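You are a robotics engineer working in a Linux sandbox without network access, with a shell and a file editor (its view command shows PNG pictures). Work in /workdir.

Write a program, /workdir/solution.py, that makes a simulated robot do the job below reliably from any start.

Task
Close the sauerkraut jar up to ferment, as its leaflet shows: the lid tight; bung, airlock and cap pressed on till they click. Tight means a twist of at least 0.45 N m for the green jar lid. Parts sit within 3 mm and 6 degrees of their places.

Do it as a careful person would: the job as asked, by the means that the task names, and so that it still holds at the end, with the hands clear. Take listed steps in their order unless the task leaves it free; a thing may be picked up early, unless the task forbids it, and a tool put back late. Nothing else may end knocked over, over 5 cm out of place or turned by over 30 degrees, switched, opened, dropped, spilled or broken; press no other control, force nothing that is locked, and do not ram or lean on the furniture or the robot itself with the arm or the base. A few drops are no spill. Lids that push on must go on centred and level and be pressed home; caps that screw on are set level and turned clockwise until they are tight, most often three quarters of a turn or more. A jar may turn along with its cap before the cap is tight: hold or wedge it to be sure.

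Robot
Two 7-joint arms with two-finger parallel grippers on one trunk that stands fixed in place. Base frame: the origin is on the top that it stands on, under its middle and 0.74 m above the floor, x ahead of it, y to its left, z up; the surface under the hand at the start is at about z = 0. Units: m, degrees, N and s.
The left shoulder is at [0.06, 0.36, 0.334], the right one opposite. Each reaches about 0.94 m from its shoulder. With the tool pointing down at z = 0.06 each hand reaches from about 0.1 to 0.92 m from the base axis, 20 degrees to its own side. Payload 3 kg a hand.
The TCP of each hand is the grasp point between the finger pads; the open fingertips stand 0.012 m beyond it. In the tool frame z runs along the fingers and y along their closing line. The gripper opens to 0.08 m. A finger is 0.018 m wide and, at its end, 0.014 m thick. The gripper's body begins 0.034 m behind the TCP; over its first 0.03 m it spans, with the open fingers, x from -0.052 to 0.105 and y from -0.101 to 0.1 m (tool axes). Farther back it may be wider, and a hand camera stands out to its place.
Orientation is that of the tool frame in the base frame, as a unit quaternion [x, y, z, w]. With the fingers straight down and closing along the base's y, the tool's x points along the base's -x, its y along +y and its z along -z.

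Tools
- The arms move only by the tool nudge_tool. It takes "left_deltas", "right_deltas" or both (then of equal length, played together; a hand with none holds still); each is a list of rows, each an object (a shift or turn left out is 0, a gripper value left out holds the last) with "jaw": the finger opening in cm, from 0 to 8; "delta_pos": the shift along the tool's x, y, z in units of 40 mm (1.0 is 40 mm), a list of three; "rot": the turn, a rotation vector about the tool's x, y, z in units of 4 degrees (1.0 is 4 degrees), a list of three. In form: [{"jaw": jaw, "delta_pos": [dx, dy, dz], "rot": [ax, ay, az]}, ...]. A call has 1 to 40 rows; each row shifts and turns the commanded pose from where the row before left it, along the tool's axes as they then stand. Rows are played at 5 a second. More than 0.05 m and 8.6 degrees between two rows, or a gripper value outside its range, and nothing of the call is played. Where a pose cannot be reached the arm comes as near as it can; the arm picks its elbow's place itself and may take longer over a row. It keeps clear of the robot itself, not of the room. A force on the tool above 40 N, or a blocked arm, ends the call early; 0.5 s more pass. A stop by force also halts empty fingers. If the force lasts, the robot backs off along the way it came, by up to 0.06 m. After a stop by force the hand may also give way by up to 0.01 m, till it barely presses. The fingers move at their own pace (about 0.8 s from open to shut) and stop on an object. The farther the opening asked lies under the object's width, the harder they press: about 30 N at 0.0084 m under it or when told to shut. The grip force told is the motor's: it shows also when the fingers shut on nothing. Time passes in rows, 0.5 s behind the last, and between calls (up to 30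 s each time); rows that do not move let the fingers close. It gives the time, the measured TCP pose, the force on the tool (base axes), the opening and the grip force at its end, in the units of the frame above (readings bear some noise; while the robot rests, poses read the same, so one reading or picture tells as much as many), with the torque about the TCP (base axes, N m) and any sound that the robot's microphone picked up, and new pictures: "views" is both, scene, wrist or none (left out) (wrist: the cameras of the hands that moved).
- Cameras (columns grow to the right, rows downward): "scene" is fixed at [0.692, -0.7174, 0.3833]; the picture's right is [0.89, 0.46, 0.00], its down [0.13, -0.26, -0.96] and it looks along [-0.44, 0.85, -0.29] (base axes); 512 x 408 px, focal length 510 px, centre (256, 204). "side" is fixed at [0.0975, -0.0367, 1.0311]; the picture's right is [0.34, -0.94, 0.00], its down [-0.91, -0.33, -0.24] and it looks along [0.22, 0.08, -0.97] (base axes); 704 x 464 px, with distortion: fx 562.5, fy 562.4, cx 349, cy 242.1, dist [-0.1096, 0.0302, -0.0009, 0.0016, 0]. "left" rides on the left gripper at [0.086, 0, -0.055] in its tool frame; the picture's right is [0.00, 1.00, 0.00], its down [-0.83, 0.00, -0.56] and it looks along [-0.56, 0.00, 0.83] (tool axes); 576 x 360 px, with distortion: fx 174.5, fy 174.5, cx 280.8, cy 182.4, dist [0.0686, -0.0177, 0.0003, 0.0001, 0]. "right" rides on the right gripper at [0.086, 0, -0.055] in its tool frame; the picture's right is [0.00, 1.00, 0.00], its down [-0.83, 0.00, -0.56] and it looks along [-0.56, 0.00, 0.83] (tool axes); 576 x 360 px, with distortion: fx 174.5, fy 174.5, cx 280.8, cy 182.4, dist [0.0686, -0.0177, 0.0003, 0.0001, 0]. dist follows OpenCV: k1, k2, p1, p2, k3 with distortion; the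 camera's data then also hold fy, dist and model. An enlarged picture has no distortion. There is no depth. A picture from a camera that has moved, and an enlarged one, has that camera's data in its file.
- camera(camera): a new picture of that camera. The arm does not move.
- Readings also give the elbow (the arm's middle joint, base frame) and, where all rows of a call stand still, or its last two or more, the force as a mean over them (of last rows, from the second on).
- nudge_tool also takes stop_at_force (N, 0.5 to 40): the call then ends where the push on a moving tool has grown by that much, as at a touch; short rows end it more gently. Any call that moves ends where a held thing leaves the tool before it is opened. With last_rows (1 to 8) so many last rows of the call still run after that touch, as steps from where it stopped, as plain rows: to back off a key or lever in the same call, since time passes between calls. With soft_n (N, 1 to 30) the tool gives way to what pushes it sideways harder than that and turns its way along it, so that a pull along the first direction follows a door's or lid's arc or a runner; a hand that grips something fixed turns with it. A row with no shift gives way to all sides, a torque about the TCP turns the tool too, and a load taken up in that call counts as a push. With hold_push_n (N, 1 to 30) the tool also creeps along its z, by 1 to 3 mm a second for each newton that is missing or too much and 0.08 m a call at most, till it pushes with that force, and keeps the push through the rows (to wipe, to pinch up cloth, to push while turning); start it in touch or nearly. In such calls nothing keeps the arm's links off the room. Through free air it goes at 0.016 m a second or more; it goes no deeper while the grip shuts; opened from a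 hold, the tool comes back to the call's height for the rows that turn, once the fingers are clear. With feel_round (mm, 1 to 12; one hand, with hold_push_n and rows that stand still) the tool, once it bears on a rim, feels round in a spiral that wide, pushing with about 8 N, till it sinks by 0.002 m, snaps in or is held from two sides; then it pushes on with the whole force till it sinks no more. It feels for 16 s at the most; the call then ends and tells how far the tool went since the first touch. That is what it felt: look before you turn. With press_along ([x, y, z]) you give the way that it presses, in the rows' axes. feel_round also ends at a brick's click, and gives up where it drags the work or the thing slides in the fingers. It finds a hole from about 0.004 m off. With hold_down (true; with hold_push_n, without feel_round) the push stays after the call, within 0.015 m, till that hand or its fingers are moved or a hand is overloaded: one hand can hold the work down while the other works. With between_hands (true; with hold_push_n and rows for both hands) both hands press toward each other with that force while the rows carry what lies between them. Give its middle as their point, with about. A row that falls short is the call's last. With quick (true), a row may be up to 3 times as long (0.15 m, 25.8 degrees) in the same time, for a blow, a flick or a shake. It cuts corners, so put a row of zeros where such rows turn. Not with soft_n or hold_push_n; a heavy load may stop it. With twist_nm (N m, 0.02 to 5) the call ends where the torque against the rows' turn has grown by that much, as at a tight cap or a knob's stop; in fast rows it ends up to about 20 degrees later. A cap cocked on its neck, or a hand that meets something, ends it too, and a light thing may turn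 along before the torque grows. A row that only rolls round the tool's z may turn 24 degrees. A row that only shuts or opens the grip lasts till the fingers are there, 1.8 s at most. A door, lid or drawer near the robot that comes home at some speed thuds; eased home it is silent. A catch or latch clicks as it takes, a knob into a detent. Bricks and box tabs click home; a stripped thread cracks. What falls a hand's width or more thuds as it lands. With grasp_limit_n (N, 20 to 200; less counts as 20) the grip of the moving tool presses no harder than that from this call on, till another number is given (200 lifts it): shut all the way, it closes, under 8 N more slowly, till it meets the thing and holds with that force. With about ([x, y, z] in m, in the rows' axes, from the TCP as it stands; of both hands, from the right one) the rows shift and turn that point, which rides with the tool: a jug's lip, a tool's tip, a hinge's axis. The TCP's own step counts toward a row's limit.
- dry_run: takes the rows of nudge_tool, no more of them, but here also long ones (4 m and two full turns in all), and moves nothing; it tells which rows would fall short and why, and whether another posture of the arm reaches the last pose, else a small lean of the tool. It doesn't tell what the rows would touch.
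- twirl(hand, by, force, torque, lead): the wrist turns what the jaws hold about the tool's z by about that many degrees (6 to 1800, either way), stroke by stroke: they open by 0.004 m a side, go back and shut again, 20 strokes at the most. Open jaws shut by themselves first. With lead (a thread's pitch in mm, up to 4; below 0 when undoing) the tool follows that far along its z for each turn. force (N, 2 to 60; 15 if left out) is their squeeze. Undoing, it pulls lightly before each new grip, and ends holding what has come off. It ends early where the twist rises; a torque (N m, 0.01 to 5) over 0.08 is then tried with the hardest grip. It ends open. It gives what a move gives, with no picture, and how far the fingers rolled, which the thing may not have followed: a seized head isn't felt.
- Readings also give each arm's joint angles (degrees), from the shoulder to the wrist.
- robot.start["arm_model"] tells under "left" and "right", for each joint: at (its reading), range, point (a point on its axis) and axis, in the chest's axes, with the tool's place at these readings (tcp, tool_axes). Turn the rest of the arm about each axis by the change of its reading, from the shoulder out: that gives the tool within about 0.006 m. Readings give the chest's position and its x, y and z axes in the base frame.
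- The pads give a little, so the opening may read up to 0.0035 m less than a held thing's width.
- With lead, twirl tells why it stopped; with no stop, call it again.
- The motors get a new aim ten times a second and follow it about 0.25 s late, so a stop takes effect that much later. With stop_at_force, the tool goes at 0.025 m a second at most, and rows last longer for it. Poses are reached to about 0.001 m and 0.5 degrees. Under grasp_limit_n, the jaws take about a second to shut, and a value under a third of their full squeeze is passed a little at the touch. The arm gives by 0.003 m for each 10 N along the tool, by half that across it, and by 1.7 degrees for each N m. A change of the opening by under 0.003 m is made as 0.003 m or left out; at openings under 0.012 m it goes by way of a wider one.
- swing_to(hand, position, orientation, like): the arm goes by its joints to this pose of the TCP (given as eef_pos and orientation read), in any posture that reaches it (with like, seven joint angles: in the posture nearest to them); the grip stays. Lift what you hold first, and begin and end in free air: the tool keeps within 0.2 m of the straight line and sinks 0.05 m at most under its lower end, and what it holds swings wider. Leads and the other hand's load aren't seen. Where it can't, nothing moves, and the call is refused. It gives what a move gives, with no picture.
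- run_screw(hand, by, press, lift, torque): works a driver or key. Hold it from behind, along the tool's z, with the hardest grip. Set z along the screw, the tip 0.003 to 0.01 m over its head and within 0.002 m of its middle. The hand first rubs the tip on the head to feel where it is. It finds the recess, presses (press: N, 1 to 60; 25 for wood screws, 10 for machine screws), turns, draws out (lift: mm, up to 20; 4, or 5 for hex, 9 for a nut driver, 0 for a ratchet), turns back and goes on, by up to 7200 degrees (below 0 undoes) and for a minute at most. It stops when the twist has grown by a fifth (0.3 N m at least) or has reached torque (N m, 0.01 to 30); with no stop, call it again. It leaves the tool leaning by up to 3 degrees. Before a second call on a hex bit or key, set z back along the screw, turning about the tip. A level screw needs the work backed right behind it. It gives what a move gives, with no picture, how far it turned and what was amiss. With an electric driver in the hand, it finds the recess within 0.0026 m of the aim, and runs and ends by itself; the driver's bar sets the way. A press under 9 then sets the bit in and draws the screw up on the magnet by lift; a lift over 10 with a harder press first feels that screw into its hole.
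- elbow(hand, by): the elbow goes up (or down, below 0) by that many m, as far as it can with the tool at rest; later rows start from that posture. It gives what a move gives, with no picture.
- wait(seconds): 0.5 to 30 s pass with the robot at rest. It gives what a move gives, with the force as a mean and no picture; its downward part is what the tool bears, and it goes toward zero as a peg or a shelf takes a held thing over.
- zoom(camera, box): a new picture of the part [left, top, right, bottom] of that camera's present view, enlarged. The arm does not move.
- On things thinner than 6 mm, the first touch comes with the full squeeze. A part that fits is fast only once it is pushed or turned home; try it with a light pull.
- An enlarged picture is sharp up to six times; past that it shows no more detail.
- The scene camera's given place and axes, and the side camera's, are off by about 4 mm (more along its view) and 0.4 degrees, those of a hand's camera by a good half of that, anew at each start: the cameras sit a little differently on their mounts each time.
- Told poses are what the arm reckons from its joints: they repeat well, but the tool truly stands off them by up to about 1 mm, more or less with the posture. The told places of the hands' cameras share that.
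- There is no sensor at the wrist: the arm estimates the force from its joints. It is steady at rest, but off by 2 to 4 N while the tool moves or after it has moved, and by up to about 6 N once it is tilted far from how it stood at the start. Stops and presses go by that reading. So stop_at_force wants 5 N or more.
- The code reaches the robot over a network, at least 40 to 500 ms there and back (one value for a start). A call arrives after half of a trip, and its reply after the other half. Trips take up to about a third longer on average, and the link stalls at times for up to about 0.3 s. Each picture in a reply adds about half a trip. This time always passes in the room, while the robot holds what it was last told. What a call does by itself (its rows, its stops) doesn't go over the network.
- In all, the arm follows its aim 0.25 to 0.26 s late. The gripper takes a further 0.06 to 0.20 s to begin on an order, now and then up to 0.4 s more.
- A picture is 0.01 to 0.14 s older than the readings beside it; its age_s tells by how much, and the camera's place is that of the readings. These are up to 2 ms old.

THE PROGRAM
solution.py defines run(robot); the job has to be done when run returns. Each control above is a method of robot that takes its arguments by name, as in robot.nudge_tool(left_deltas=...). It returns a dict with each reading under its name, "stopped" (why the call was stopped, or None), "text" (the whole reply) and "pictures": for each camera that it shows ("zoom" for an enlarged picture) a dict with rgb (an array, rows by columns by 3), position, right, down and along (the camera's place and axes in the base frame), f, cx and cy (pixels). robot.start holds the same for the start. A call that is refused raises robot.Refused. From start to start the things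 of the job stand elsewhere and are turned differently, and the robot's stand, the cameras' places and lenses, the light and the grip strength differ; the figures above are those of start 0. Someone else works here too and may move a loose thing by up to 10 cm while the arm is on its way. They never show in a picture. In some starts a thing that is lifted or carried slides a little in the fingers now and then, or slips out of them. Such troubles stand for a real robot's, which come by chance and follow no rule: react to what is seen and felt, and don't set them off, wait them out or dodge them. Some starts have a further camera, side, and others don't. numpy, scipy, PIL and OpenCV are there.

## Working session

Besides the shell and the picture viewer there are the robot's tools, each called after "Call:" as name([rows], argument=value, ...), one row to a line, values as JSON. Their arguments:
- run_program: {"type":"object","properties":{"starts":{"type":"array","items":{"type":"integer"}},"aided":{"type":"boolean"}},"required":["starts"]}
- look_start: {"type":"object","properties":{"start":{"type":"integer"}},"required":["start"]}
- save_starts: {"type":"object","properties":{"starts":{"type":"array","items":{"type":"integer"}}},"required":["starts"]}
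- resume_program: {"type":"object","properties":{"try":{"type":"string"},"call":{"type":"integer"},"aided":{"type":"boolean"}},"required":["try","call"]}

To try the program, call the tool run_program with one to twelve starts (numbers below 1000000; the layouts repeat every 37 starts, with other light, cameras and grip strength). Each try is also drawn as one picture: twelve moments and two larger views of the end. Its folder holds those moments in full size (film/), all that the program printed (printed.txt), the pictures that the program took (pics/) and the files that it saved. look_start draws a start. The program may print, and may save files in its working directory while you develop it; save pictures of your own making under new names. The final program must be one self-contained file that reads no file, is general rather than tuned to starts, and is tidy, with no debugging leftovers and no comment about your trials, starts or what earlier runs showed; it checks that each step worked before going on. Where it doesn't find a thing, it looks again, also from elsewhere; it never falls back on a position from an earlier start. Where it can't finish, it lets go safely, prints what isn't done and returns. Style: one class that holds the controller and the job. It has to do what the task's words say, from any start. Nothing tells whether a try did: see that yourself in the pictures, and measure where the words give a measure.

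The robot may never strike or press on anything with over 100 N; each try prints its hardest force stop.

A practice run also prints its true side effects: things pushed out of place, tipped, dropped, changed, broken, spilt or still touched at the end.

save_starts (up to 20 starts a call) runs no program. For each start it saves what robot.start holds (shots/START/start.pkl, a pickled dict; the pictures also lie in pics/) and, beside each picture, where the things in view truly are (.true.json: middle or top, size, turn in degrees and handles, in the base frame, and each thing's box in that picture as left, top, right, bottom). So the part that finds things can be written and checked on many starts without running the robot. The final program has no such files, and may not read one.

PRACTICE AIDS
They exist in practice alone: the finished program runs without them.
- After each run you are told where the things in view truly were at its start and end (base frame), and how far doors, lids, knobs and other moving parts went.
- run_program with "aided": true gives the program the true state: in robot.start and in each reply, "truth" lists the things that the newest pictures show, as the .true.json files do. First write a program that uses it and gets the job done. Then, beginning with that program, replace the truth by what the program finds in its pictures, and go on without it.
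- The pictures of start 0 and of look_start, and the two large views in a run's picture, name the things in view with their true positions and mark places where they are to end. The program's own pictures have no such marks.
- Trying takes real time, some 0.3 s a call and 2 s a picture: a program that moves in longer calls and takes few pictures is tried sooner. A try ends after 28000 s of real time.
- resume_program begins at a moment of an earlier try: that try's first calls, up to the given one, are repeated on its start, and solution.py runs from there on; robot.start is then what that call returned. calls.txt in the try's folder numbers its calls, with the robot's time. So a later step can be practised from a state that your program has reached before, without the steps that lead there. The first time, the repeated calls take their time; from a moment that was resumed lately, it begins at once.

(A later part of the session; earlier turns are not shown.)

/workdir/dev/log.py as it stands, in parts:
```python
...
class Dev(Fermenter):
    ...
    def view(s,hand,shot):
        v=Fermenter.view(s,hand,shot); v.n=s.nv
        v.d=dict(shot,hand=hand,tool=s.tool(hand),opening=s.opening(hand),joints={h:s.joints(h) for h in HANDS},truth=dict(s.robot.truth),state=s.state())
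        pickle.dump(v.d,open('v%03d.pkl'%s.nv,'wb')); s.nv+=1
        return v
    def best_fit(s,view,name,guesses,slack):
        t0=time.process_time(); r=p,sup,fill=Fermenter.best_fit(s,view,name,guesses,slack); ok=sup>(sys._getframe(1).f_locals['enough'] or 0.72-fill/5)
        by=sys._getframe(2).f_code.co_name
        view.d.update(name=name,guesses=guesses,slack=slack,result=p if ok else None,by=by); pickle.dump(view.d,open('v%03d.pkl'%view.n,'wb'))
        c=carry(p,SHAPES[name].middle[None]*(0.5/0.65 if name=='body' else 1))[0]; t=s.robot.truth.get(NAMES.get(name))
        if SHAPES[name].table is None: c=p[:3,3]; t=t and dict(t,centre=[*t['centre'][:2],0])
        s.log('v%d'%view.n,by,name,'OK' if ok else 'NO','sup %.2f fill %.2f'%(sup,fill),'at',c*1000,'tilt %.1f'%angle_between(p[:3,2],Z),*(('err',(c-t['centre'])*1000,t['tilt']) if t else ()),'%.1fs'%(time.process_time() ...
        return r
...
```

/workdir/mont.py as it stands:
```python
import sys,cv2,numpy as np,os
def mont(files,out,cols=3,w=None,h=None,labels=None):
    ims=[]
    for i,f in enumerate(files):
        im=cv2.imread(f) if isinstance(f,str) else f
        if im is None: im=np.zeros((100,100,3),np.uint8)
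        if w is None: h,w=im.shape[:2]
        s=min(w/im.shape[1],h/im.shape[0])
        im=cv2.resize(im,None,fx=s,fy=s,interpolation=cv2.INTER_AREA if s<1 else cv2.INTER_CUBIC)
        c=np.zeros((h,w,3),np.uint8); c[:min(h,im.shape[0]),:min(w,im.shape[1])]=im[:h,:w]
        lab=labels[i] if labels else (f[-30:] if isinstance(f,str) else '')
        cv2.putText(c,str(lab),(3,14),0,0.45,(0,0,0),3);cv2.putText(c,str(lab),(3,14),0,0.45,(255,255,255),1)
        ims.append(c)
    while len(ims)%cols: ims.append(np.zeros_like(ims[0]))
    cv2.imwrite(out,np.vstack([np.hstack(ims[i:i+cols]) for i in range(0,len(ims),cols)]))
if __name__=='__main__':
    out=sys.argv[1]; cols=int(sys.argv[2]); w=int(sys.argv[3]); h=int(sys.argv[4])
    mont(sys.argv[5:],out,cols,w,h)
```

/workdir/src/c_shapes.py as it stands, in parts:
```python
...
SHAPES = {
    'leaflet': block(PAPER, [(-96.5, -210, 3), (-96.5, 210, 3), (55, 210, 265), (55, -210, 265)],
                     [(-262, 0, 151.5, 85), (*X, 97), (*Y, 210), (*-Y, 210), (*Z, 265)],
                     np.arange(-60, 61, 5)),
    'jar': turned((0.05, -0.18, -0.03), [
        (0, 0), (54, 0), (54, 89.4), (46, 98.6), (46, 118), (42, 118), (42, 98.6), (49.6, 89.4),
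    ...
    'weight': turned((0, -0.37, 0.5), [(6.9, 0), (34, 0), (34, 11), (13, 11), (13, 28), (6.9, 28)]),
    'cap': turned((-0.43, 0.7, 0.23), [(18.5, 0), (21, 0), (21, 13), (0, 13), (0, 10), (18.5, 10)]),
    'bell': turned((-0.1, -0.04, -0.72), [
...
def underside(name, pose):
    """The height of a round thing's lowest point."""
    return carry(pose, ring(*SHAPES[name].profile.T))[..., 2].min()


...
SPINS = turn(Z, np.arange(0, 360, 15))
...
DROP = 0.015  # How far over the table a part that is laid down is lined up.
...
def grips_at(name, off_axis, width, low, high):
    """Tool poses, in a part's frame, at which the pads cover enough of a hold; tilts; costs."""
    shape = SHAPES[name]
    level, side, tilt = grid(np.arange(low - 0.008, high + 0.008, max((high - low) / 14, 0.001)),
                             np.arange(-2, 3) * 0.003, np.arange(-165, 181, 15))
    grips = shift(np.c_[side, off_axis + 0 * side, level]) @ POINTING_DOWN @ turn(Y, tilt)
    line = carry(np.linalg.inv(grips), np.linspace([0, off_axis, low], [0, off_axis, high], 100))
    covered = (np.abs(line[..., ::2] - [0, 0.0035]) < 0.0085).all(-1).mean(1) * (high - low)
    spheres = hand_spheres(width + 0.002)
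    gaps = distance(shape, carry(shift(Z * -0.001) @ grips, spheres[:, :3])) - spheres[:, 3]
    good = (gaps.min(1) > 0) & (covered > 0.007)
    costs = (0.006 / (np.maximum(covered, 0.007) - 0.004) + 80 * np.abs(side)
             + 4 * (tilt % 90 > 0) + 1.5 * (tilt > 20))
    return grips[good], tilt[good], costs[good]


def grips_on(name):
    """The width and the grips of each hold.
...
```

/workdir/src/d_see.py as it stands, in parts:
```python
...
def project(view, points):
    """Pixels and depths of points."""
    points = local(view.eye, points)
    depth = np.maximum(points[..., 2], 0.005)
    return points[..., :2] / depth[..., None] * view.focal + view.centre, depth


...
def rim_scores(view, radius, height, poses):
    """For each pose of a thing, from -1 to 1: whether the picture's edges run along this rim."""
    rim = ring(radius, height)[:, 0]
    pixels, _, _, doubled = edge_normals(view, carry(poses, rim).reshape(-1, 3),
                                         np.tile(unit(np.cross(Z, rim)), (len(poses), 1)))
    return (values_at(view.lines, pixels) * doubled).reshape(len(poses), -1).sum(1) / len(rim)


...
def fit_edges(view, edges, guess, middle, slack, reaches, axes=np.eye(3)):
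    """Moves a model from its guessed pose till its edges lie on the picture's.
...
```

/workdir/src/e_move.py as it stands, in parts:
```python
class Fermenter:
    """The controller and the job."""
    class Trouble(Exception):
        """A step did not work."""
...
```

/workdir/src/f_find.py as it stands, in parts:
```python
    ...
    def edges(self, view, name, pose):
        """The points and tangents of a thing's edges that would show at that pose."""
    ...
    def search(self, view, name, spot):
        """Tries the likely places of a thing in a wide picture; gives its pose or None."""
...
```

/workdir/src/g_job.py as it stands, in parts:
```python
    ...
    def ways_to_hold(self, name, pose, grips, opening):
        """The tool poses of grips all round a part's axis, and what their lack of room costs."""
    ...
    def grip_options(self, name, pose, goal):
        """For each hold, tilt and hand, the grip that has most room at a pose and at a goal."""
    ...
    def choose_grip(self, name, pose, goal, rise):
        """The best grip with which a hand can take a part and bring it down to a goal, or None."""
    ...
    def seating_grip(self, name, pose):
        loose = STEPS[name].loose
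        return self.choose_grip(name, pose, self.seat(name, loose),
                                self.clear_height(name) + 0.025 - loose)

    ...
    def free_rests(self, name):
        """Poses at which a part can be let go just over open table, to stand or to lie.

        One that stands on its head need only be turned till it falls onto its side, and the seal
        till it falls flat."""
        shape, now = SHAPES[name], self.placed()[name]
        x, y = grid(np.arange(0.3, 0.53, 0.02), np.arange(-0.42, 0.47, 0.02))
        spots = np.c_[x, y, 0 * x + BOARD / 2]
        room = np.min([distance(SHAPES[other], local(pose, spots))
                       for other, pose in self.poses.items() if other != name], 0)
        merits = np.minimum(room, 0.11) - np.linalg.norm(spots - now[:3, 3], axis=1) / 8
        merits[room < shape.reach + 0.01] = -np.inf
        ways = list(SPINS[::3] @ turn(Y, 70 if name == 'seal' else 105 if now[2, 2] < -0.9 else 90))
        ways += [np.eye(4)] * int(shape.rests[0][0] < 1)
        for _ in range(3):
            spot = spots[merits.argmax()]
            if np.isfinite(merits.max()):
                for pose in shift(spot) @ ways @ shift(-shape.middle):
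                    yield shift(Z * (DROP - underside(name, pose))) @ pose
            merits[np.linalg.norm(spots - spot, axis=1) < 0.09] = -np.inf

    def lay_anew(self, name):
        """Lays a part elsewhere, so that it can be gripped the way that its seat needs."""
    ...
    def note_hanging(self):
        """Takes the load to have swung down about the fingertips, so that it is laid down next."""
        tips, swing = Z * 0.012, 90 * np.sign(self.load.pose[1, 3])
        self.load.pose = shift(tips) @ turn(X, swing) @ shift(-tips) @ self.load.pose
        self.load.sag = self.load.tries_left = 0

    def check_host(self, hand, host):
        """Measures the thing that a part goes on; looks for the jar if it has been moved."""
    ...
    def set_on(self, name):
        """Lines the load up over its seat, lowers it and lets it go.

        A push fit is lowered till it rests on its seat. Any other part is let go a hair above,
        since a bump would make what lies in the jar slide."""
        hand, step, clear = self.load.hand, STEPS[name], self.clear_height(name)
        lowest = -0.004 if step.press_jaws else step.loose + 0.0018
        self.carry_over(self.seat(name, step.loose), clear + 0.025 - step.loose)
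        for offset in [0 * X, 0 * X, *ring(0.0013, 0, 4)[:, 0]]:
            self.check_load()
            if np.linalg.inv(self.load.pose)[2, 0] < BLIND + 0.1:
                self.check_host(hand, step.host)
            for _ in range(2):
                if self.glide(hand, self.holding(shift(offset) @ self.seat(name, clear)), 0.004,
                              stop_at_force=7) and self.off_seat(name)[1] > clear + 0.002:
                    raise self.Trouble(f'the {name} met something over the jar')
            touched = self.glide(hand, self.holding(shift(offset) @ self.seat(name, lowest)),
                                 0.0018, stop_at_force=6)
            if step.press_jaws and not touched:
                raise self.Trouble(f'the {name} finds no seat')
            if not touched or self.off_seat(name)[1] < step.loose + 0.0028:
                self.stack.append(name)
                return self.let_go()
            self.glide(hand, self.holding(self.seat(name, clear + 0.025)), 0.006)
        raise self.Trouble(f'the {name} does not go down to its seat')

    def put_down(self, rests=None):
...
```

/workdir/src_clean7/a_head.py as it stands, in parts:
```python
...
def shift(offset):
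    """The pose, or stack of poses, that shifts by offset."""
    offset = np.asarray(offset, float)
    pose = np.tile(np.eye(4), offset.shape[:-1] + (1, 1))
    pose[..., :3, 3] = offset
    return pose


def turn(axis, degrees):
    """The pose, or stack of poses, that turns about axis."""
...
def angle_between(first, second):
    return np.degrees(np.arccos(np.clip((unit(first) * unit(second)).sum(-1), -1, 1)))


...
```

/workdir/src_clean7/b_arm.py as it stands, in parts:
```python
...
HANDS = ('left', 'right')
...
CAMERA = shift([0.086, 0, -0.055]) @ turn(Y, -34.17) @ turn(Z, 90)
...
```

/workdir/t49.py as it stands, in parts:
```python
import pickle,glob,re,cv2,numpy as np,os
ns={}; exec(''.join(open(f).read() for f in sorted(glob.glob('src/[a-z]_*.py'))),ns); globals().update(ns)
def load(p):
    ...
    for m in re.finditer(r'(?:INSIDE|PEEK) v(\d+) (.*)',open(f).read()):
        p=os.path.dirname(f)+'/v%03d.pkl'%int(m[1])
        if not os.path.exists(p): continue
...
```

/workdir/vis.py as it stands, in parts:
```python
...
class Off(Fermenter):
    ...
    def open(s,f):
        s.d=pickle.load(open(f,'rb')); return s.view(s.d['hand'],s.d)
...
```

View /workdir/runs/163_start149/film.png

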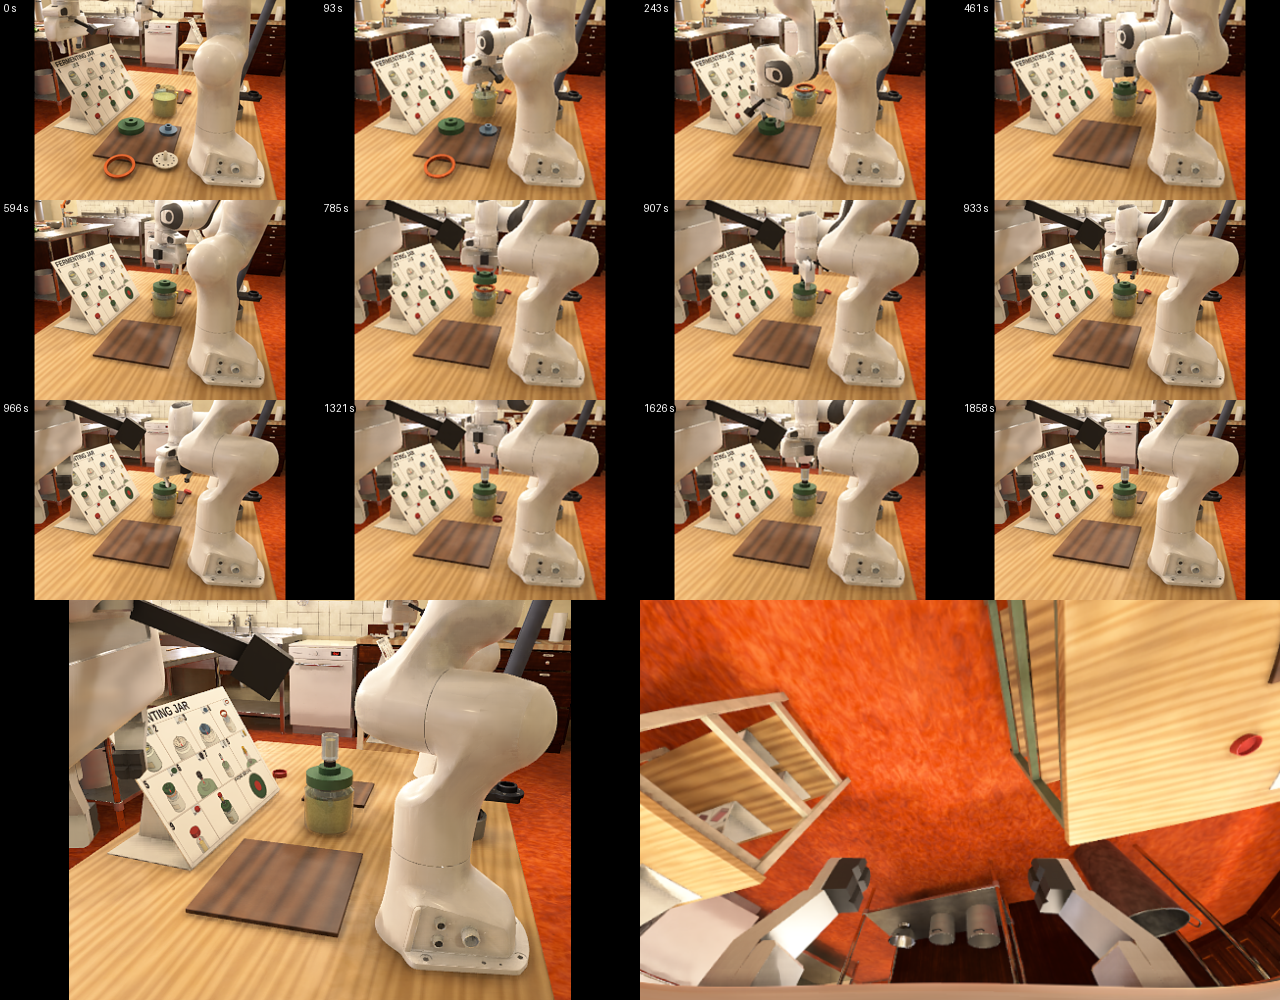

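```bash
cd /workdir; ./lg 163_start149 200 | sed -n '/^\[1008 /,$p' | grep -v 'check_host\|stop_at' | cut -c1-170 | head -70; cat > t50.py <<'E'
import pickle,glob,re,cv2,numpy as np,os,sys
from mont import mont
ns={}; exec(''.join(open(f).read() for f in sorted(glob.glob('src/[a-z]_*.py'))),ns); globals().update(ns)
def load(p):
    d=pickle.load(open(p,'rb')); s=Fermenter.__new__(Fermenter); s.__dict__.update(d['state'])
    s.tool=lambda h:d['tool']; s.opening=lambda h:d['opening']; return s,s.view(d['hand'],d),d
def draw(p,poses=None):
    s,v,d=load(p); im=cv2.cvtColor(d['rgb'],cv2.COLOR_RGB2BGR).copy()
    for pose,c in zip(poses or (d['guesses'][0],d['result']),((255,255,0),(0,255,0))):
        if pose is None: continue
        for q in project(v,s.edges(v,d['name'],pose)[0])[0]: cv2.circle(im,tuple(np.int32(q)),1,c,-1)
    return im
if __name__=='__main__':
    mont([draw(sys.argv[1]+'/v%03d.pkl'%int(n)) for n in sys.argv[2:]],'m.png',3,576,360,sys.argv[2:])
E
python t50.py runs/163_start149 107 108 110 118 130 132
```

```text
[1014 1302] v136 check_load cap OK sup 0.55 fill 0.22 at [288.   55.5 244.1] tilt 0.8 err [16.  12.5 -2.9] 9 0.3s
[1014 1302]   in hand moved [ 1.7 -0.  -0.9] [ 0.2  0.  -0.2]
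[1018 1308] * let go [1.4 3.8 0.3]
[1019 1309]     right {'grasp_limit_n': 200}  ['heard: thud'] F [0.7 0.1 0.9] T [0.45, -0.1, -0.17] at [274.   43.9 222.4]
[1020 1309] !! MOVED cap [0.199, 0.095, 0.018] 158 -> [0.214, 0.108, 0.007] 180
[1025 1315] v139 seen_on_seat cap NO sup 0.36 fill -0.94 at [285.7  50.9 207.7] tilt 2.6 err [ 71.7 -57.1 200.7] 180 0.1s
[1029 1319] v141 seen_on_seat cap NO sup 0.37 fill -0.96 at [286.6  37.  203.4] tilt 1.5 err [ 72.6 -71.  196.4] 180 0.1s
[1033 1323] v143 seen_on_seat cap NO sup 0.39 fill -0.96 at [282.5  38.9 201.8] tilt 2.7 err [ 68.5 -69.1 194.8] 180 0.1s
[1034 1325] * off seat cap False [1.4 3.8 0.3]
[1034 1325] * TROUBLE Trouble('the cap does not sit right') 
[1034 1325] === add cap
[1041 1338] v144 inspect cap NO sup 0.44 fill -0.88 at [289.  38. 226.] tilt 91.0 err [ 75. -70. 219.] 180 0.8s
[1050 1352] v147 inspect cap OK sup 0.91 fill 0.25 at [214.5 108.5   6.2] tilt 0.2 err [ 0.5  0.5 -0.8] 180 0.8s
[1050 1352] take cap left tcp [-5.9 -1.  15. ] tilt 15 open 0.054000000000000006 [ 48.   15.3  36.8 156.9 111.5 -26.2 -26. ]
[1051 1357] * TROUBLE Trouble('the left arm has no free way') 
[1052 1359] === add cap
[1055 1362] v148 inspect cap OK sup 0.92 fill 0.18 at [214.1 108.1   5.8] tilt 0.1 err [ 0.1  0.1 -1.2] 180 0.8s
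[1055 1362] take cap right tcp [-0. -0. 17.] tilt 30 open 0.054000000000000006 [  15.5   51.1   68.2  125.3  -77.    81.1 -200. ]
[1063 1384] v149 take cap OK sup 0.95 fill -0.40 at [214.7 108.9   7.1] tilt 0.2 err [0.7 0.9 0.1] 180 0.1s
[1067 1392]   shut 0.0416 19.1
[1068 1394] held 0.0416 19.4
[1068 1394] * TROUBLE Trouble('the right arm has no free way') 
[1069 1396] === add cap
[1073 1402] v150 check_load cap OK sup 0.84 fill 0.69 at [286.3  56.1 245. ] tilt 0.4 err [1.3 1.1 1. ] 179 0.3s
[1073 1402]   in hand moved [ 1.9  0.7 -1.2] [ 0.1  0.1 -0.1]
[1080 1411] v152 check_load cap OK sup 0.86 fill 0.67 at [286.1  54.3 245.3] tilt 0.2 err [1.1 0.3 0.3] 179 0.3s
[1080 1411]   in hand moved [-0.2  0.  -0.5] [-0.1  0.2  0.1]
[1087 1419] v154 check_load cap OK sup 0.87 fill 0.77 at [286.6  54.  244.2] tilt 0.5 err [1.6 0.  1.2] 179 0.3s
[1087 1419]   in hand moved [0.3 0.3 0.9] [-0.4  0.3  0.3]
[1094 1427] v156 check_load cap OK sup 0.86 fill 0.77 at [286.   54.8 245. ] tilt 0.9 err [ 1.  -0.2  1. ] 179 0.3s
[1094 1427]   in hand moved [-0.   0.1 -0.6] [-0.1  0.1  0.1]
[1101 1436] v158 check_load cap OK sup 0.86 fill 0.79 at [286.5  55.3 244.3] tilt 0.6 err [1.5 0.3 0.3] 179 0.3s
[1101 1436]   in hand moved [0.3 0.1 0.3] [ 0.   0.1 -0. ]
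[1108 1444] v160 check_load cap OK sup 0.88 fill 0.75 at [285.9  54.2 244.8] tilt 0.5 err [0.9 0.2 0.8] 180 0.3s
[1108 1444]   in hand moved [-0.2 -0.1  0.3] [-0.1  0.5  0. ]
[1113 1451] * TROUBLE Trouble('the cap does not go down to its seat') 
[1113 1451] === add cap
[1116 1454] v162 check_load cap OK sup 0.92 fill 0.75 at [286.6  54.  245.2] tilt 0.1 err [-0.4 -1.   0.2] 179 0.3s
[1116 1454]   in hand moved [-0.3 -0.  -0.4] [ 0.3  0.1 -0.2]
[1123 1463] v164 check_load cap OK sup 0.89 fill 0.78 at [285.   54.5 244.4] tilt 1.0 err [-1.  -1.5  0.4] 179 0.3s
[1123 1463]   in hand moved [0.2 0.1 0.3] [-0.1  0.3  0.1]
[1130 1471] v166 check_load cap OK sup 0.91 fill 0.81 at [284.5  54.9 244.7] tilt 0.6 err [-0.5 -1.1  0.7] 180 0.3s
[1130 1471]   in hand moved [-0.1 -0.1 -0.4] [ 0.7  0.5 -0.4]
[1137 1480] v168 check_load cap OK sup 0.94 fill 0.79 at [284.8  54.4 245.1] tilt 1.4 err [-0.2 -1.6  0.1] 179 0.3s
[1137 1480]   in hand moved [0.3 0.1 0.3] [-0.5 -0.   0.3]
[1144 1488] v170 check_load cap OK sup 0.93 fill 0.80 at [284.9  53.9 244.7] tilt 0.7 err [-0.1 -1.1  0.7] 179 0.3s
[1144 1488]   in hand moved [-0.2 -0.1 -0.1] [ 0.  0. -0.]
[1151 1496] v172 check_load cap OK sup 0.94 fill 0.81 at [284.6  53.5 244.9] tilt 0.7 err [-0.4 -1.5  0.9] 180 0.3s
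[1151 1496]   in hand moved [-0. -0. -0.] [-0.1  0.1  0. ]
[1156 1504] * TROUBLE Trouble('the cap does not go down to its seat') 
[1156 1504] === add cap
[1159 1516] * let go [ 346.8 -199.5    0.6]
[1165 1522] v174 inspect cap OK sup 0.98 fill 0.55 at [ 497.4 -219.7    6.7] tilt 0.3 err [-0.6 -0.7 -0.3] 180 0.8s
[1165 1522] take cap right tcp [ 0. -0. 15.] tilt 0 open 0.054000000000000006 [  15.3   13.9    2.2  145.    -2.3   21.1 -110. ]
[1168 1529] v175 take cap OK sup 0.98 fill 0.56 at [ 496.8 -219.5    7.1] tilt 0.4 err [-1.2 -0.5  0.1] 180 0.1s
[1172 1537]   shut 0.0416 19.6
[1173 1539] held 0.0416 18.9
[1177 1543] v176 check_load cap OK sup 0.98 fill 0.39 at [284.7  53.7 244. ] tilt 1.0 err [-0.3 -0.3  0. ] 179 0.3s
[1177 1543]   in hand moved [0.3 0.2 0.7] [-0.3 -0.4 -0. ]
[1184 1552] v178 check_load cap OK sup 0.98 fill 0.41 at [284.4  53.4 244.7] tilt 0.6 err [-0.6 -0.6  0.7] 179 0.3s
[1184 1552]   in hand moved [-0.3  0.9  0.2] [-0.1 -0.2  0. ]
[1191 1560] v180 check_load cap OK sup 0.96 fill 0.37 at [285.4  53.7 245.1] tilt 0.2 err [-0.6 -0.3  0.1] 180 0.3s
[1191 1560]   in hand moved [-0.  0.  0.] [ 0. -0.  0.]
[1198 1568] v182 check_load cap OK sup 0.97 fill 0.43 at [284.9  53.2 245.2] tilt 0.5 err [-1.1 -0.8  0.2] 179 0.3s
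[1198 1568]   in hand moved [-0.1  0.   0.1] [ 0.1 -0.3  0. ]
[1205 1577] v184 check_load cap OK sup 0.97 fill 0.37 at [285.3  54.2 245.4] tilt 0.5 err [-0.7 -0.8  0.4] 180 0.3s
[1205 1577]   in hand moved [ 0.  -0.1 -0.3] [-0.  -0.1  0. ]
[1212 1585] v186 check_load cap OK sup 0.96 fill 0.42 at [285.1  54.  244.9] tilt 0.1 err [-0.9 -1.   0.9] 180 0.3s
[1212 1585]   in hand moved [ 0.   0.1 -0.1] [ 0.3 -0.5  0. ]
[1217 1592] * TROUBLE Trouble('the cap does not go down to its seat') 
```

View /workdir/m.png

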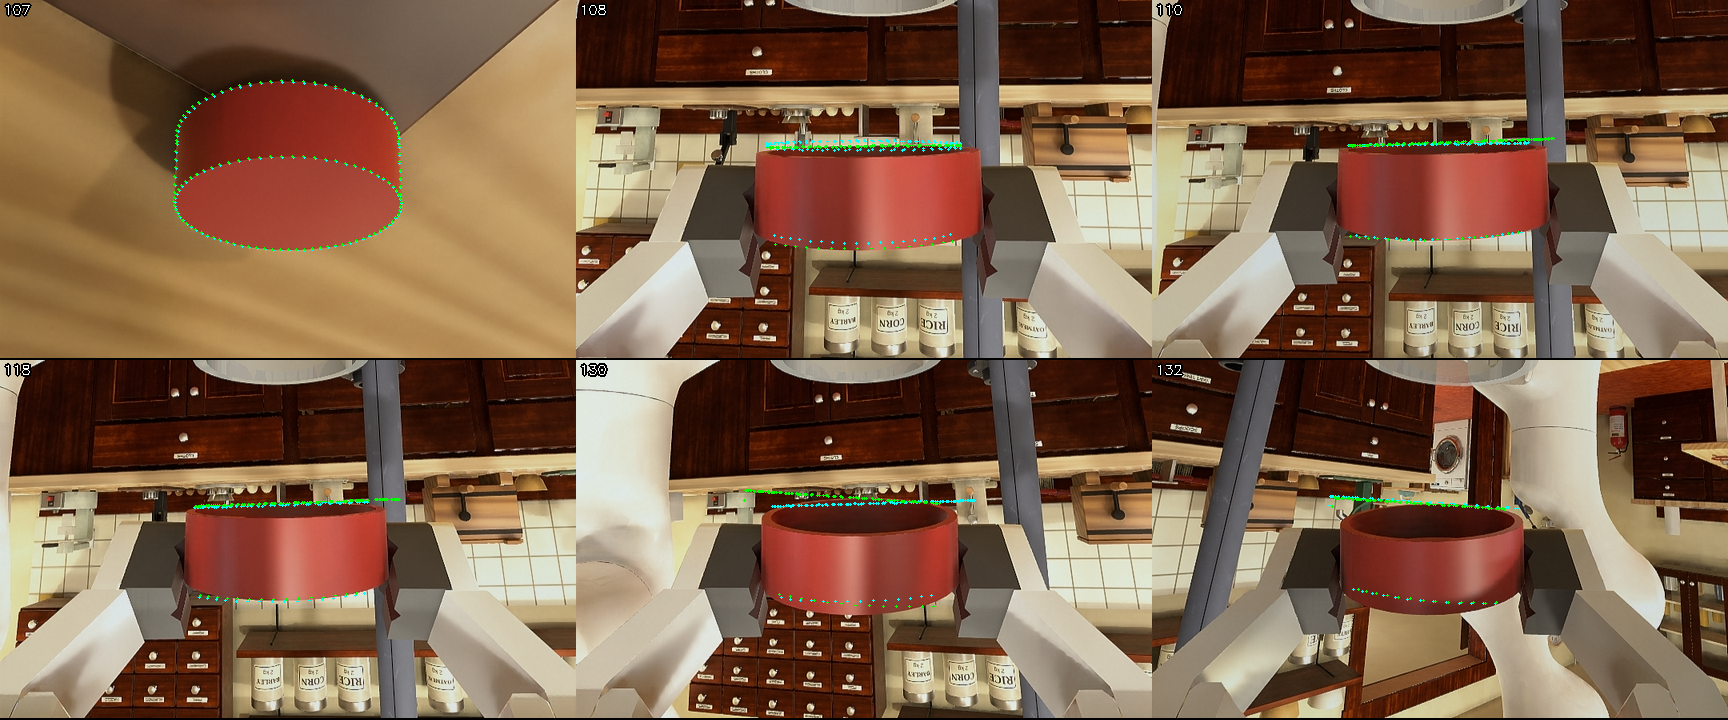

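```bash
cd /workdir; cat > t51.py <<'E'
import glob,re,collections,numpy as np
S=collections.defaultdict(list)
for f in glob.glob('runs/*/log.txt'):
    n=int(f.split('/')[1].split('_')[0])
    if n<90: continue
    tilt=None
    for l in open(f):
        m=re.search(r'\] take (\w+) \w+ tcp .* tilt (-?\d+)',l)
        if m: tilt=(m[1],int(m[2])); first=True; continue
        m=re.search(r'v(\d+) check_load (\w+) (OK|NO) .* err \[(.*?)\]',l)
        if m and tilt and tilt[0]==m[2] and first:
            first=False; S[tilt].append((np.linalg.norm([float(x) for x in m[4].split()][:2]),f.split('/')[1],m[1]))
for k in sorted(S):
    e=np.array([x[0] for x in S[k]]); print(k,len(e),'med %.1f'%np.median(e),'max %.1f'%e.max(),[(round(x[0],1),)+x[1:] for x in S[k] if x[0]>3][:5])
E
python t51.py; python t50.py runs/163_start149 147 148 174 175 150 176; sed -n 1,60p src/b_arm.py | grep -n 'BLINDS\|PAD\|CAMERA' -A3
```

```text
('bell', 0) 36 med 0.7 max 1.6 []
('bell', 30) 3 med 0.9 max 0.9 []
('bell', 60) 19 med 0.8 max 1.9 []
('body', -90) 40 med 0.7 max 1.4 []
('body', -60) 1 med 0.1 max 0.1 []
('body', 45) 2 med 1.0 max 1.2 []
('body', 60) 7 med 0.5 max 1.6 []
('body', 75) 9 med 1.0 max 1.4 []
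('bung', 0) 51 med 0.7 max 1.9 []
('bung', 30) 3 med 0.9 max 1.6 []
('bung', 45) 3 med 1.8 max 1.8 []
('bung', 60) 1 med 0.3 max 0.3 []
('cap', -45) 1 med 1.2 max 1.2 []
('cap', -15) 1 med 1.0 max 1.0 []
('cap', 0) 39 med 0.5 max 1.5 []
('cap', 15) 1 med 0.6 max 0.6 []
('cap', 30) 12 med 0.9 max 2.4 []
('cap', 45) 7 med 1.5 max 7.5 [(np.float64(7.5), '163_start149', '108')]
('guard', -60) 11 med 0.5 max 0.9 []
('guard', -45) 3 med 0.3 max 0.4 []
('guard', 0) 15 med 0.6 max 1.2 []
('guard', 30) 21 med 0.5 max 1.2 []
('guard', 45) 23 med 0.7 max 1.4 []
('lid', 0) 90 med 0.7 max 1.4 []
('lid', 30) 3 med 0.5 max 0.6 []
('seal', 0) 77 med 0.8 max 44.1 [(np.float64(44.1), '147_start142', '2')]
('weight', -60) 4 med 0.4 max 1.2 []
('weight', -45) 8 med 0.8 max 1.2 []
('weight', 0) 25 med 0.8 max 1.3 []
('weight', 15) 1 med 0.5 max 0.5 []
('weight', 30) 31 med 0.6 max 1.7 []
('weight', 45) 4 med 0.8 max 2.1 []
21:CAMERA = shift([0.086, 0, -0.055]) @ turn(Y, -34.17) @ turn(Z, 90)
22-
23-# The robot as spheres (x, y, z, radius). A finger is given from its pad's face.
24-FINGER = np.array(
--
44:PAD = [(9, 9.4, 9.1), (9, 8.8, -5.7), (-9, 8.2, -5.5), (9, 2, 9.1), (9, 2, -5.7), (-9, 2, -5.5)]
45:BLINDS = [((-10, 10), (-1.5, 15), (-6, 13)), ((-11.5, 11.5), (7, 28), (-22, -5)),
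46-          ((-11.5, 11.5), (11, 28), (-40, -20)), ((-24, 24), (-50, 100), (-45, -33))]
47-
48-
```

View /workdir/m.png

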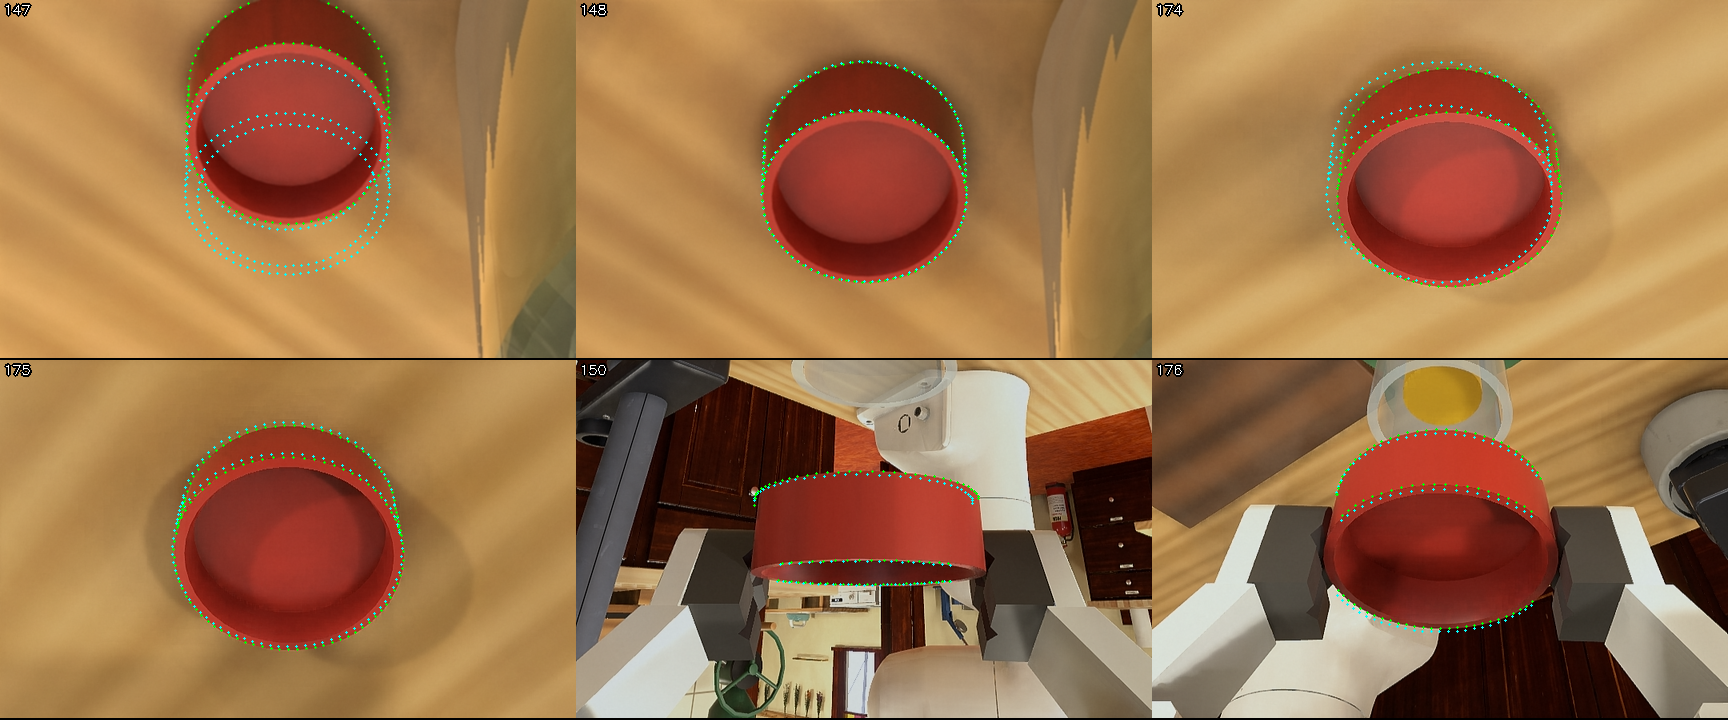

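```bash
cd /workdir; cat > t52.py <<'E'
from t50 import *
import t50
print([(round(a),round(b*1000,1)) for a,b in SHAPES['cap'].rests])
for n in (147,148,174):
    s,v,d=load('runs/163_start149/v%03d.pkl'%n); p=d['result']; sh=SHAPES['cap']
    print(n,[round(angle_between(g[:3,2],Z)) for g in d['guesses'][:4]])
    flip=p@shift(Z*.013)@turn(X,180)
    for g in (p,flip):
        pose,sup=fit_edges(v,lambda q:s.edges(v,'cap',q),g,sh.middle,np.array([.006]*3+[12]*3),(9,5,3))
        print('  ',len(sup),'%.2f'%sup.mean(),'%.2f'%((sup-.4).sum()/100))
    rs=np.arange(17.5,20.6,.25)
    print('  r',[(r,round(float(rim_scores(v,r/1000,0,flip[None])[0]),2)) for r in rs])
    best=max((float(rim_scores(v,r/1000,h/1000,flip[None])[0]),r,h) for r in rs for h in np.arange(7,13,.25)); print('  floor',best)
E
python t52.py
```

```text
[(0, np.float64(6.5)), (180, np.float64(6.5)), (90, np.float64(21.0)), (25, np.float64(6.5))]
147 [176, 0, 180, 90]
   117 0.91 0.60
   214 0.63 0.50
  r [(np.float64(17.5), -0.07), (np.float64(17.75), -0.11), (np.float64(18.0), -0.12), (np.float64(18.25), -0.09), (np.float64(18.5), -0.02), (np.float64(18.75), -0.01), (np.float64(19.0), -0.0), (np.float64(19.25), 0.0), (np.float64(19.5), -0.0), (np.float64(19.75), 0.01), (np.float64(20.0), 0.02), (np.float64(20.25), 0.02), (np.float64(20.5), 0.01)]
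  floor (0.18521172115306106, np.float64(17.5), np.float64(7.0))
148 [0, 0, 180, 90]
   126 0.91 0.65
   223 0.65 0.56
  r [(np.float64(17.5), -0.07), (np.float64(17.75), -0.09), (np.float64(18.0), -0.13), (np.float64(18.25), -0.12), (np.float64(18.5), -0.06), (np.float64(18.75), 0.02), (np.float64(19.0), 0.01), (np.float64(19.25), 0.01), (np.float64(19.5), 0.0), (np.float64(19.75), 0.01), (np.float64(20.0), 0.03), (np.float64(20.25), 0.02), (np.float64(20.5), 0.01)]
  floor (0.12674317045498967, np.float64(17.5), np.float64(7.0))
174 [0, 0, 180, 90]
   125 0.97 0.72
   223 0.65 0.55
  r [(np.float64(17.5), -0.07), (np.float64(17.75), -0.12), (np.float64(18.0), -0.16), (np.float64(18.25), -0.11), (np.float64(18.5), -0.01), (np.float64(18.75), 0.01), (np.float64(19.0), -0.0), (np.float64(19.25), -0.01), (np.float64(19.5), -0.0), (np.float64(19.75), 0.01), (np.float64(20.0), 0.01), (np.float64(20.25), -0.02), (np.float64(20.5), -0.01)]
  floor (0.14980360763024583, np.float64(17.5), np.float64(10.0))
```

```bash
cd /workdir; cat > t52.py <<'E'
from t50 import *
for n in (147,148,174,175):
    s,v,d=load('runs/163_start149/v%03d.pkl'%n); p=d['result']; p=shift(p[:3,3]); sh=SHAPES['cap']
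    v.lines=v.field/(np.linalg.norm(v.field,axis=-1)+8)[...,None]
    rs=np.arange(17.5,21.6,.25)
    print(n,'  r',' '.join('%.2f:%.2f'%(r,rim_scores(v,r/1000,.013,p[None])[0]) for r in rs))
    print('  floor',' '.join('%.1f:%.2f'%(13-h,rim_scores(v,.0190,h/1000,p[None])[0]) for h in np.arange(0,6,.5)))
E
python t52.py
```

```text
147   r 17.50:0.17 17.75:0.19 18.00:0.22 18.25:0.34 18.50:0.60 18.75:0.80 19.00:0.88 19.25:0.84 19.50:0.70 19.75:0.48 20.00:0.26 20.25:0.40 20.50:0.67 20.75:0.82 21.00:0.87 21.25:0.82 21.50:0.62
  floor 13.0:0.13 12.5:0.18 12.0:0.21 11.5:0.25 11.0:0.32 10.5:0.36 10.0:0.42 9.5:0.43 9.0:0.40 8.5:0.29 8.0:0.15 7.5:0.16
148   r 17.50:0.18 17.75:0.19 18.00:0.21 18.25:0.32 18.50:0.62 18.75:0.82 19.00:0.87 19.25:0.85 19.50:0.70 19.75:0.49 20.00:0.37 20.25:0.46 20.50:0.66 20.75:0.83 21.00:0.87 21.25:0.83 21.50:0.66
  floor 13.0:0.10 12.5:0.14 12.0:0.18 11.5:0.24 11.0:0.30 10.5:0.35 10.0:0.41 9.5:0.44 9.0:0.41 8.5:0.25 8.0:0.12 7.5:0.14
174   r 17.50:0.16 17.75:0.16 18.00:0.15 18.25:0.22 18.50:0.45 18.75:0.77 19.00:0.89 19.25:0.86 19.50:0.70 19.75:0.35 20.00:0.18 20.25:0.30 20.50:0.64 20.75:0.83 21.00:0.84 21.25:0.73 21.50:0.50
  floor 13.0:0.24 12.5:0.26 12.0:0.30 11.5:0.30 11.0:0.30 10.5:0.28 10.0:0.30 9.5:0.28 9.0:0.17 8.5:0.12 8.0:0.14 7.5:0.14
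175   r 17.50:0.24 17.75:0.24 18.00:0.22 18.25:0.27 18.50:0.47 18.75:0.73 19.00:0.85 19.25:0.85 19.50:0.64 19.75:0.25 20.00:0.05 20.25:0.20 20.50:0.50 20.75:0.73 21.00:0.73 21.25:0.63 21.50:0.43
  floor 13.0:0.25 12.5:0.26 12.0:0.26 11.5:0.28 11.0:0.25 10.5:0.25 10.0:0.28 9.5:0.26 9.0:0.19 8.5:0.17 8.0:0.17 7.5:0.21
```

```bash
cd /workdir; python - <<'E'
def sub(f,a,b):
    s=open(f).read(); assert s.count(a)==1,(f,a,s.count(a)); open(f,'w').write(s.replace(a,b))
sub('src/c_shapes.py',"[(18.5, 0), (21, 0), (21, 13), (0, 13), (0, 10), (18.5, 10)]","[(19, 0), (21, 0), (21, 13), (0, 13), (0, 9.7), (19, 9.7)]")
E
cat > t53.py <<'E'
from t50 import *
import time
for n in (147,148,174):
    s,v,d=load('runs/163_start149/v%03d.pkl'%n); p,sup,fill=s.best_fit(v,'cap',d['guesses'],d['slack']); print(n,round(angle_between(p[:3,2],Z)),'%.2f'%sup)
f=sorted(glob.glob('runs/163_start149/s*_take_cap.pkl'),key=lambda f:int(os.path.basename(f)[1:].split('_')[0]))[-1]; print(f)
d=pickle.load(open(f,'rb')); s=Fermenter.__new__(Fermenter); s.__dict__.update(d); s.shunned={h:[] for h in HANDS}; s.random=np.random.default_rng(0)
for xy in ((.3,-.2),(.45,.25)):
  pose=shift([*xy,.013])@turn(X,180); s.poses['cap']=pose
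  print('direct',s.seating_grip('cap',pose))
  for a in (90,75,60):
    t=time.time(); out=[]
    rest=shift([.38,-.3 if xy[1]<0 else .35,0])@SPINS[0]@turn(Y,a)@shift(-SHAPES['cap'].middle); rest=shift(Z*(DROP-underside('cap',rest)))@rest
    for sp in SPINS[::6]:
        r=shift(rest[:3,3])@sp@shift(-rest[:3,3])@rest
        g=s.choose_grip('cap',pose,r,.05); h=g and s.seating_grip('cap',shift(Z*-DROP)@r)
        tl=lambda g:g and (round(np.degrees(np.arctan2(-g.pose[2,0],-g.pose[2,2]))),round(g.width*1000),round(g.cost,1))
        out.append((tl(g),tl(h)))
    print(xy,a,out,'%.1fs'%(time.time()-t))
for w,g,t,c in grips_on('cap'): print(w,np.unique(t))
E
python t53.py
```

```text
147 180 0.90
148 180 0.91
174 180 0.90
runs/163_start149/s1312_take_cap.pkl
direct None
(0.3, -0.2) 90 [(None, None), (None, None), (None, None), (None, None)] 2.6s
(0.3, -0.2) 75 [(None, None), (None, None), (None, None), (None, None)] 2.7s
(0.3, -0.2) 60 [(None, None), (None, None), (None, None), (None, None)] 3.1s
direct None
(0.45, 0.25) 90 [(None, None), (None, None), (None, None), (None, None)] 2.6s
(0.45, 0.25) 75 [(None, None), (None, None), (None, None), (None, None)] 2.8s
(0.45, 0.25) 60 [(None, None), (None, None), (None, None), (None, None)] 3.3s
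0.042 [-165 -150 -135 -120 -105  -90  -75  -60  -45  -30  -15    0   15   30
   45   60   75   90  105  120  135  150  165  180]
```

```bash
cd /workdir; cat > t54.py <<'E'
from t50 import *
d=pickle.load(open('runs/163_start149/s1312_take_cap.pkl','rb')); s=Fermenter.__new__(Fermenter); s.__dict__.update(d); s.shunned={h:[] for h in HANDS}; s.random=np.random.default_rng(0)
pose=shift([.42,-.32,.013])@turn(X,180); s.poses['cap']=pose
(w,g,t,c),=grips_on('cap')
print('take',np.unique(t[np.isfinite(s.ways_to_hold('cap',pose,g,.047)[1].min(1))]))
for a in (120,105,90,75,60,0):
    rest=shift([.42,-.32,0])@turn(Y,a)@shift(-SHAPES['cap'].middle); rest=shift(Z*(DROP-underside('cap',rest)))@rest
    print(a,'put',np.unique(t[np.isfinite(s.ways_to_hold('cap',rest,g,.047)[1].min(1))]),'take',np.unique(t[np.isfinite(s.ways_to_hold('cap',shift(Z*-DROP)@rest,g,.047)[1].min(1))]))
    print('   ',[(o.hand,round(np.degrees(np.arctan2(-(np.linalg.inv(pose)@o.takes[0])[2,0],-(np.linalg.inv(pose)@o.takes[0])[2,2]))),round(o.rank,1)) for o in s.grip_options('cap',pose,rest)], bool(s.choose_grip('cap',pose,rest,.05)))
E
python t54.py
```

```text
take [-165 -150 -135  150  165  180]
120 put [-165 -150 -135 -120 -105  -90  -75  -60   75   90  105  120  135  150
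  165  180] take [-150 -135 -120 -105  -90  -75  -60   90  105  120  135  150  165  180]
    [('left', 165, np.float64(16.9)), ('right', 165, np.float64(9.5)), ('left', 150, np.float64(16.7)), ('right', 150, np.float64(9.3)), ('left', 135, np.float64(16.9)), ('right', 135, np.float64(9.5)), ('left', -150, np.float64(18.2)), ('right', -150, np.float64(10.8)), ('left', -165, np.float64(18.3)), ('right', -165, np.float64(11.0)), ('left', -180, np.float64(14.2)), ('right', -180, np.float64(6.8)), ('left', 165, np.float64(17.6)), ('right', 165, np.float64(10.2)), ('left', 150, np.float64(17.4)), ('right', 150, np.float64(10.0)), ('left', 135, np.float64(17.6)), ('right', 135, np.float64(10.2)), ('left', -150, np.float64(18.9)), ('right', -150, np.float64(11.5)), ('left', -165, np.float64(19.0)), ('right', -165, np.float64(11.7)), ('left', -180, np.float64(14.9)), ('right', -180, np.float64(7.5))] True
105 put [-150 -135 -120 -105  -90  -75  -60  -45   75   90  105  120  135  150
  165  180] take [-135 -120 -105  -90  -75  -60  -45   75   90  105  120  135  150  165]
    [('left', 150, np.float64(16.9)), ('right', 150, np.float64(9.5)), ('left', 135, np.float64(16.9)), ('right', 135, np.float64(9.5)), ('left', -150, np.float64(18.2)), ('right', -150, np.float64(10.8)), ('left', -165, np.float64(18.4)), ('right', -165, np.float64(11.0)), ('left', -180, np.float64(14.9)), ('right', -180, np.float64(7.5)), ('left', 150, np.float64(17.6)), ('right', 150, np.float64(10.2)), ('left', 135, np.float64(17.6)), ('right', 135, np.float64(10.2)), ('left', -150, np.float64(18.9)), ('right', -150, np.float64(11.5)), ('left', -165, np.float64(19.1)), ('right', -165, np.float64(11.7)), ('left', -180, np.float64(15.6)), ('right', -180, np.float64(8.2))] True
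90 put [-120 -105  -90  -75  -60  -45  -30   60   75   90  105  120  135  150] take [-120 -105  -90  -75  -60  -45   60   75   90  105  120  135]
    [('left', -150, np.float64(18.3)), ('right', -150, np.float64(10.9)), ('left', -150, np.float64(19.0)), ('right', -150, np.float64(11.6))] False
75 put [-105  -90  -75  -60  -45  -30  -15    0   30   45   60   75   90  105
  120  135] take [-105  -90  -75  -60  -45  -30  -15   45   60   75   90  105  120  135]
    [] False
60 put [-105  -90  -75  -60  -45  -30  -15    0   15   30   45   60   75   90
  105  120] take [-90 -75 -60 -45 -30 -15   0  30  45  60  75  90 105 120]
    [] False
0 put [-30 -15   0  15  30  45  60] take [-30 -15   0  15  30  45]
    [] False
```

```bash
cd /workdir; python - <<'E'
def sub(f,a,b):
    s=open(f).read(); assert s.count(a)==1,(f,a,s.count(a)); open(f,'w').write(s.replace(a,b))
sub('src/c_shapes.py','''    """Tool poses, in a part's frame, at which the pads cover enough of a hold; tilts; costs."""
''','''    """Tool poses, in a part's frame, at which the pads cover enough of a hold; tilts; costs.

    The camera cannot tell how far off a flat part is that it sees edge on between the pads."""
''')
sub('src/c_shapes.py','''    costs = (0.006 / (np.maximum(covered, 0.007) - 0.004) + 80 * np.abs(side)
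             + 4 * (tilt % 90 > 0) + 1.5 * (tilt > 20))
''','''    edge_on = np.abs((grips @ CAMERA)[:, 2, 3] - shape.height / 2) < 0.014
    costs = (0.006 / (np.maximum(covered, 0.007) - 0.004) + 80 * np.abs(side)
             + 4 * (tilt % 90 > 0) + 1.5 * (tilt > 20) + 4 * edge_on * (width > 3 * shape.height))
''')
g='src/g_job.py'
sub(g,'''        ways = list(SPINS[::3] @ turn(Y, 70 if name == 'seal' else 105 if now[2, 2] < -0.9 else 90))
''','''        tilt = 70 if name == 'seal' else 90 if now[2, 2] > -0.9 else 97 if name == 'cap' else 105
        ways = list(SPINS[::3] @ turn(Y, tilt))
''')
sub(g,'''        raise self.Trouble(f'the {name} does not go down to its seat')
''','''        self.load.tries_left = 0
        raise self.Trouble(f'the {name} does not go down to its seat')
''')
E
cat > t55.py <<'E'
from t50 import *
(w,g,t,c),=grips_on('cap')
for k in (0,15,30,45,60,-45): print(k,np.round(((g@CAMERA)[t==k,2,3]-.0065)*1000)[[0,-1]],c[t==k].min().round(1))
for f in sorted(glob.glob('runs/1[5-6]*/s*_take_cap.pkl')):
    n=os.path.basename(f)[1:].split('_')[0]; L=open(os.path.dirname(f)+'/log.txt').read()
    m=re.search(r'\[%d \d+\] take cap (\w+) tcp .* tilt (-?\d+)'%int(n),L)
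    if not m or int(m[2])!=45: continue
    d=pickle.load(open(f,'rb')); s=Fermenter.__new__(Fermenter); s.__dict__.update(d); s.shunned={h:[] for h in HANDS}; s.random=np.random.default_rng(0)
    h=s.seating_grip('cap',s.poses['cap']); print(f,round(angle_between(s.poses['cap'][:3,2],Z)),h and (round(np.degrees(np.arctan2(-h.pose[2,0],-h.pose[2,2]))),round(h.cost,1),h.opening))
d=pickle.load(open('runs/163_start149/s1312_take_cap.pkl','rb')); s=Fermenter.__new__(Fermenter); s.__dict__.update(d); s.shunned={h:[] for h in HANDS}; s.random=np.random.default_rng(0)
s.take=lambda n,g,t:print('take',round(np.degrees(np.arctan2(-g.pose[2,0],-g.pose[2,2]))),g.hand); s.put_down=lambda r:print(len(r))
import time
for xy in ((.3,-.2),(.45,.25),(.214,.108)):
    s.poses['cap']=shift([*xy,.013])@turn(X,180); t0=time.time()
    try: s.lay_anew('cap')
    except Exception as e: print(repr(e))
    print(xy,time.time()-t0)
E
python t55.py
```

```text
0 [50. 66.] 0.7
15 [70. 88.] 4.7
30 [ 84. 103.] 6.2
45 [ 91. 113.] 6.2
60 [ 93. 114.] 6.2
-45 [-30.  -8.] 4.7
runs/163_start149/s902_take_cap.pkl 19 (45, np.float64(11.2), np.float64(0.054000000000000006))
runs/163_start5/s984_take_cap.pkl 22 (30, np.float64(13.7), np.float64(0.054000000000000006))
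AttributeError("'Fermenter' object has no attribute 'robot'")
(0.3, -0.2) 28.325689554214478
take -165 left
12
(0.45, 0.25) 50.97373080253601
take -150 right
15
(0.214, 0.108) 61.431039810180664
```

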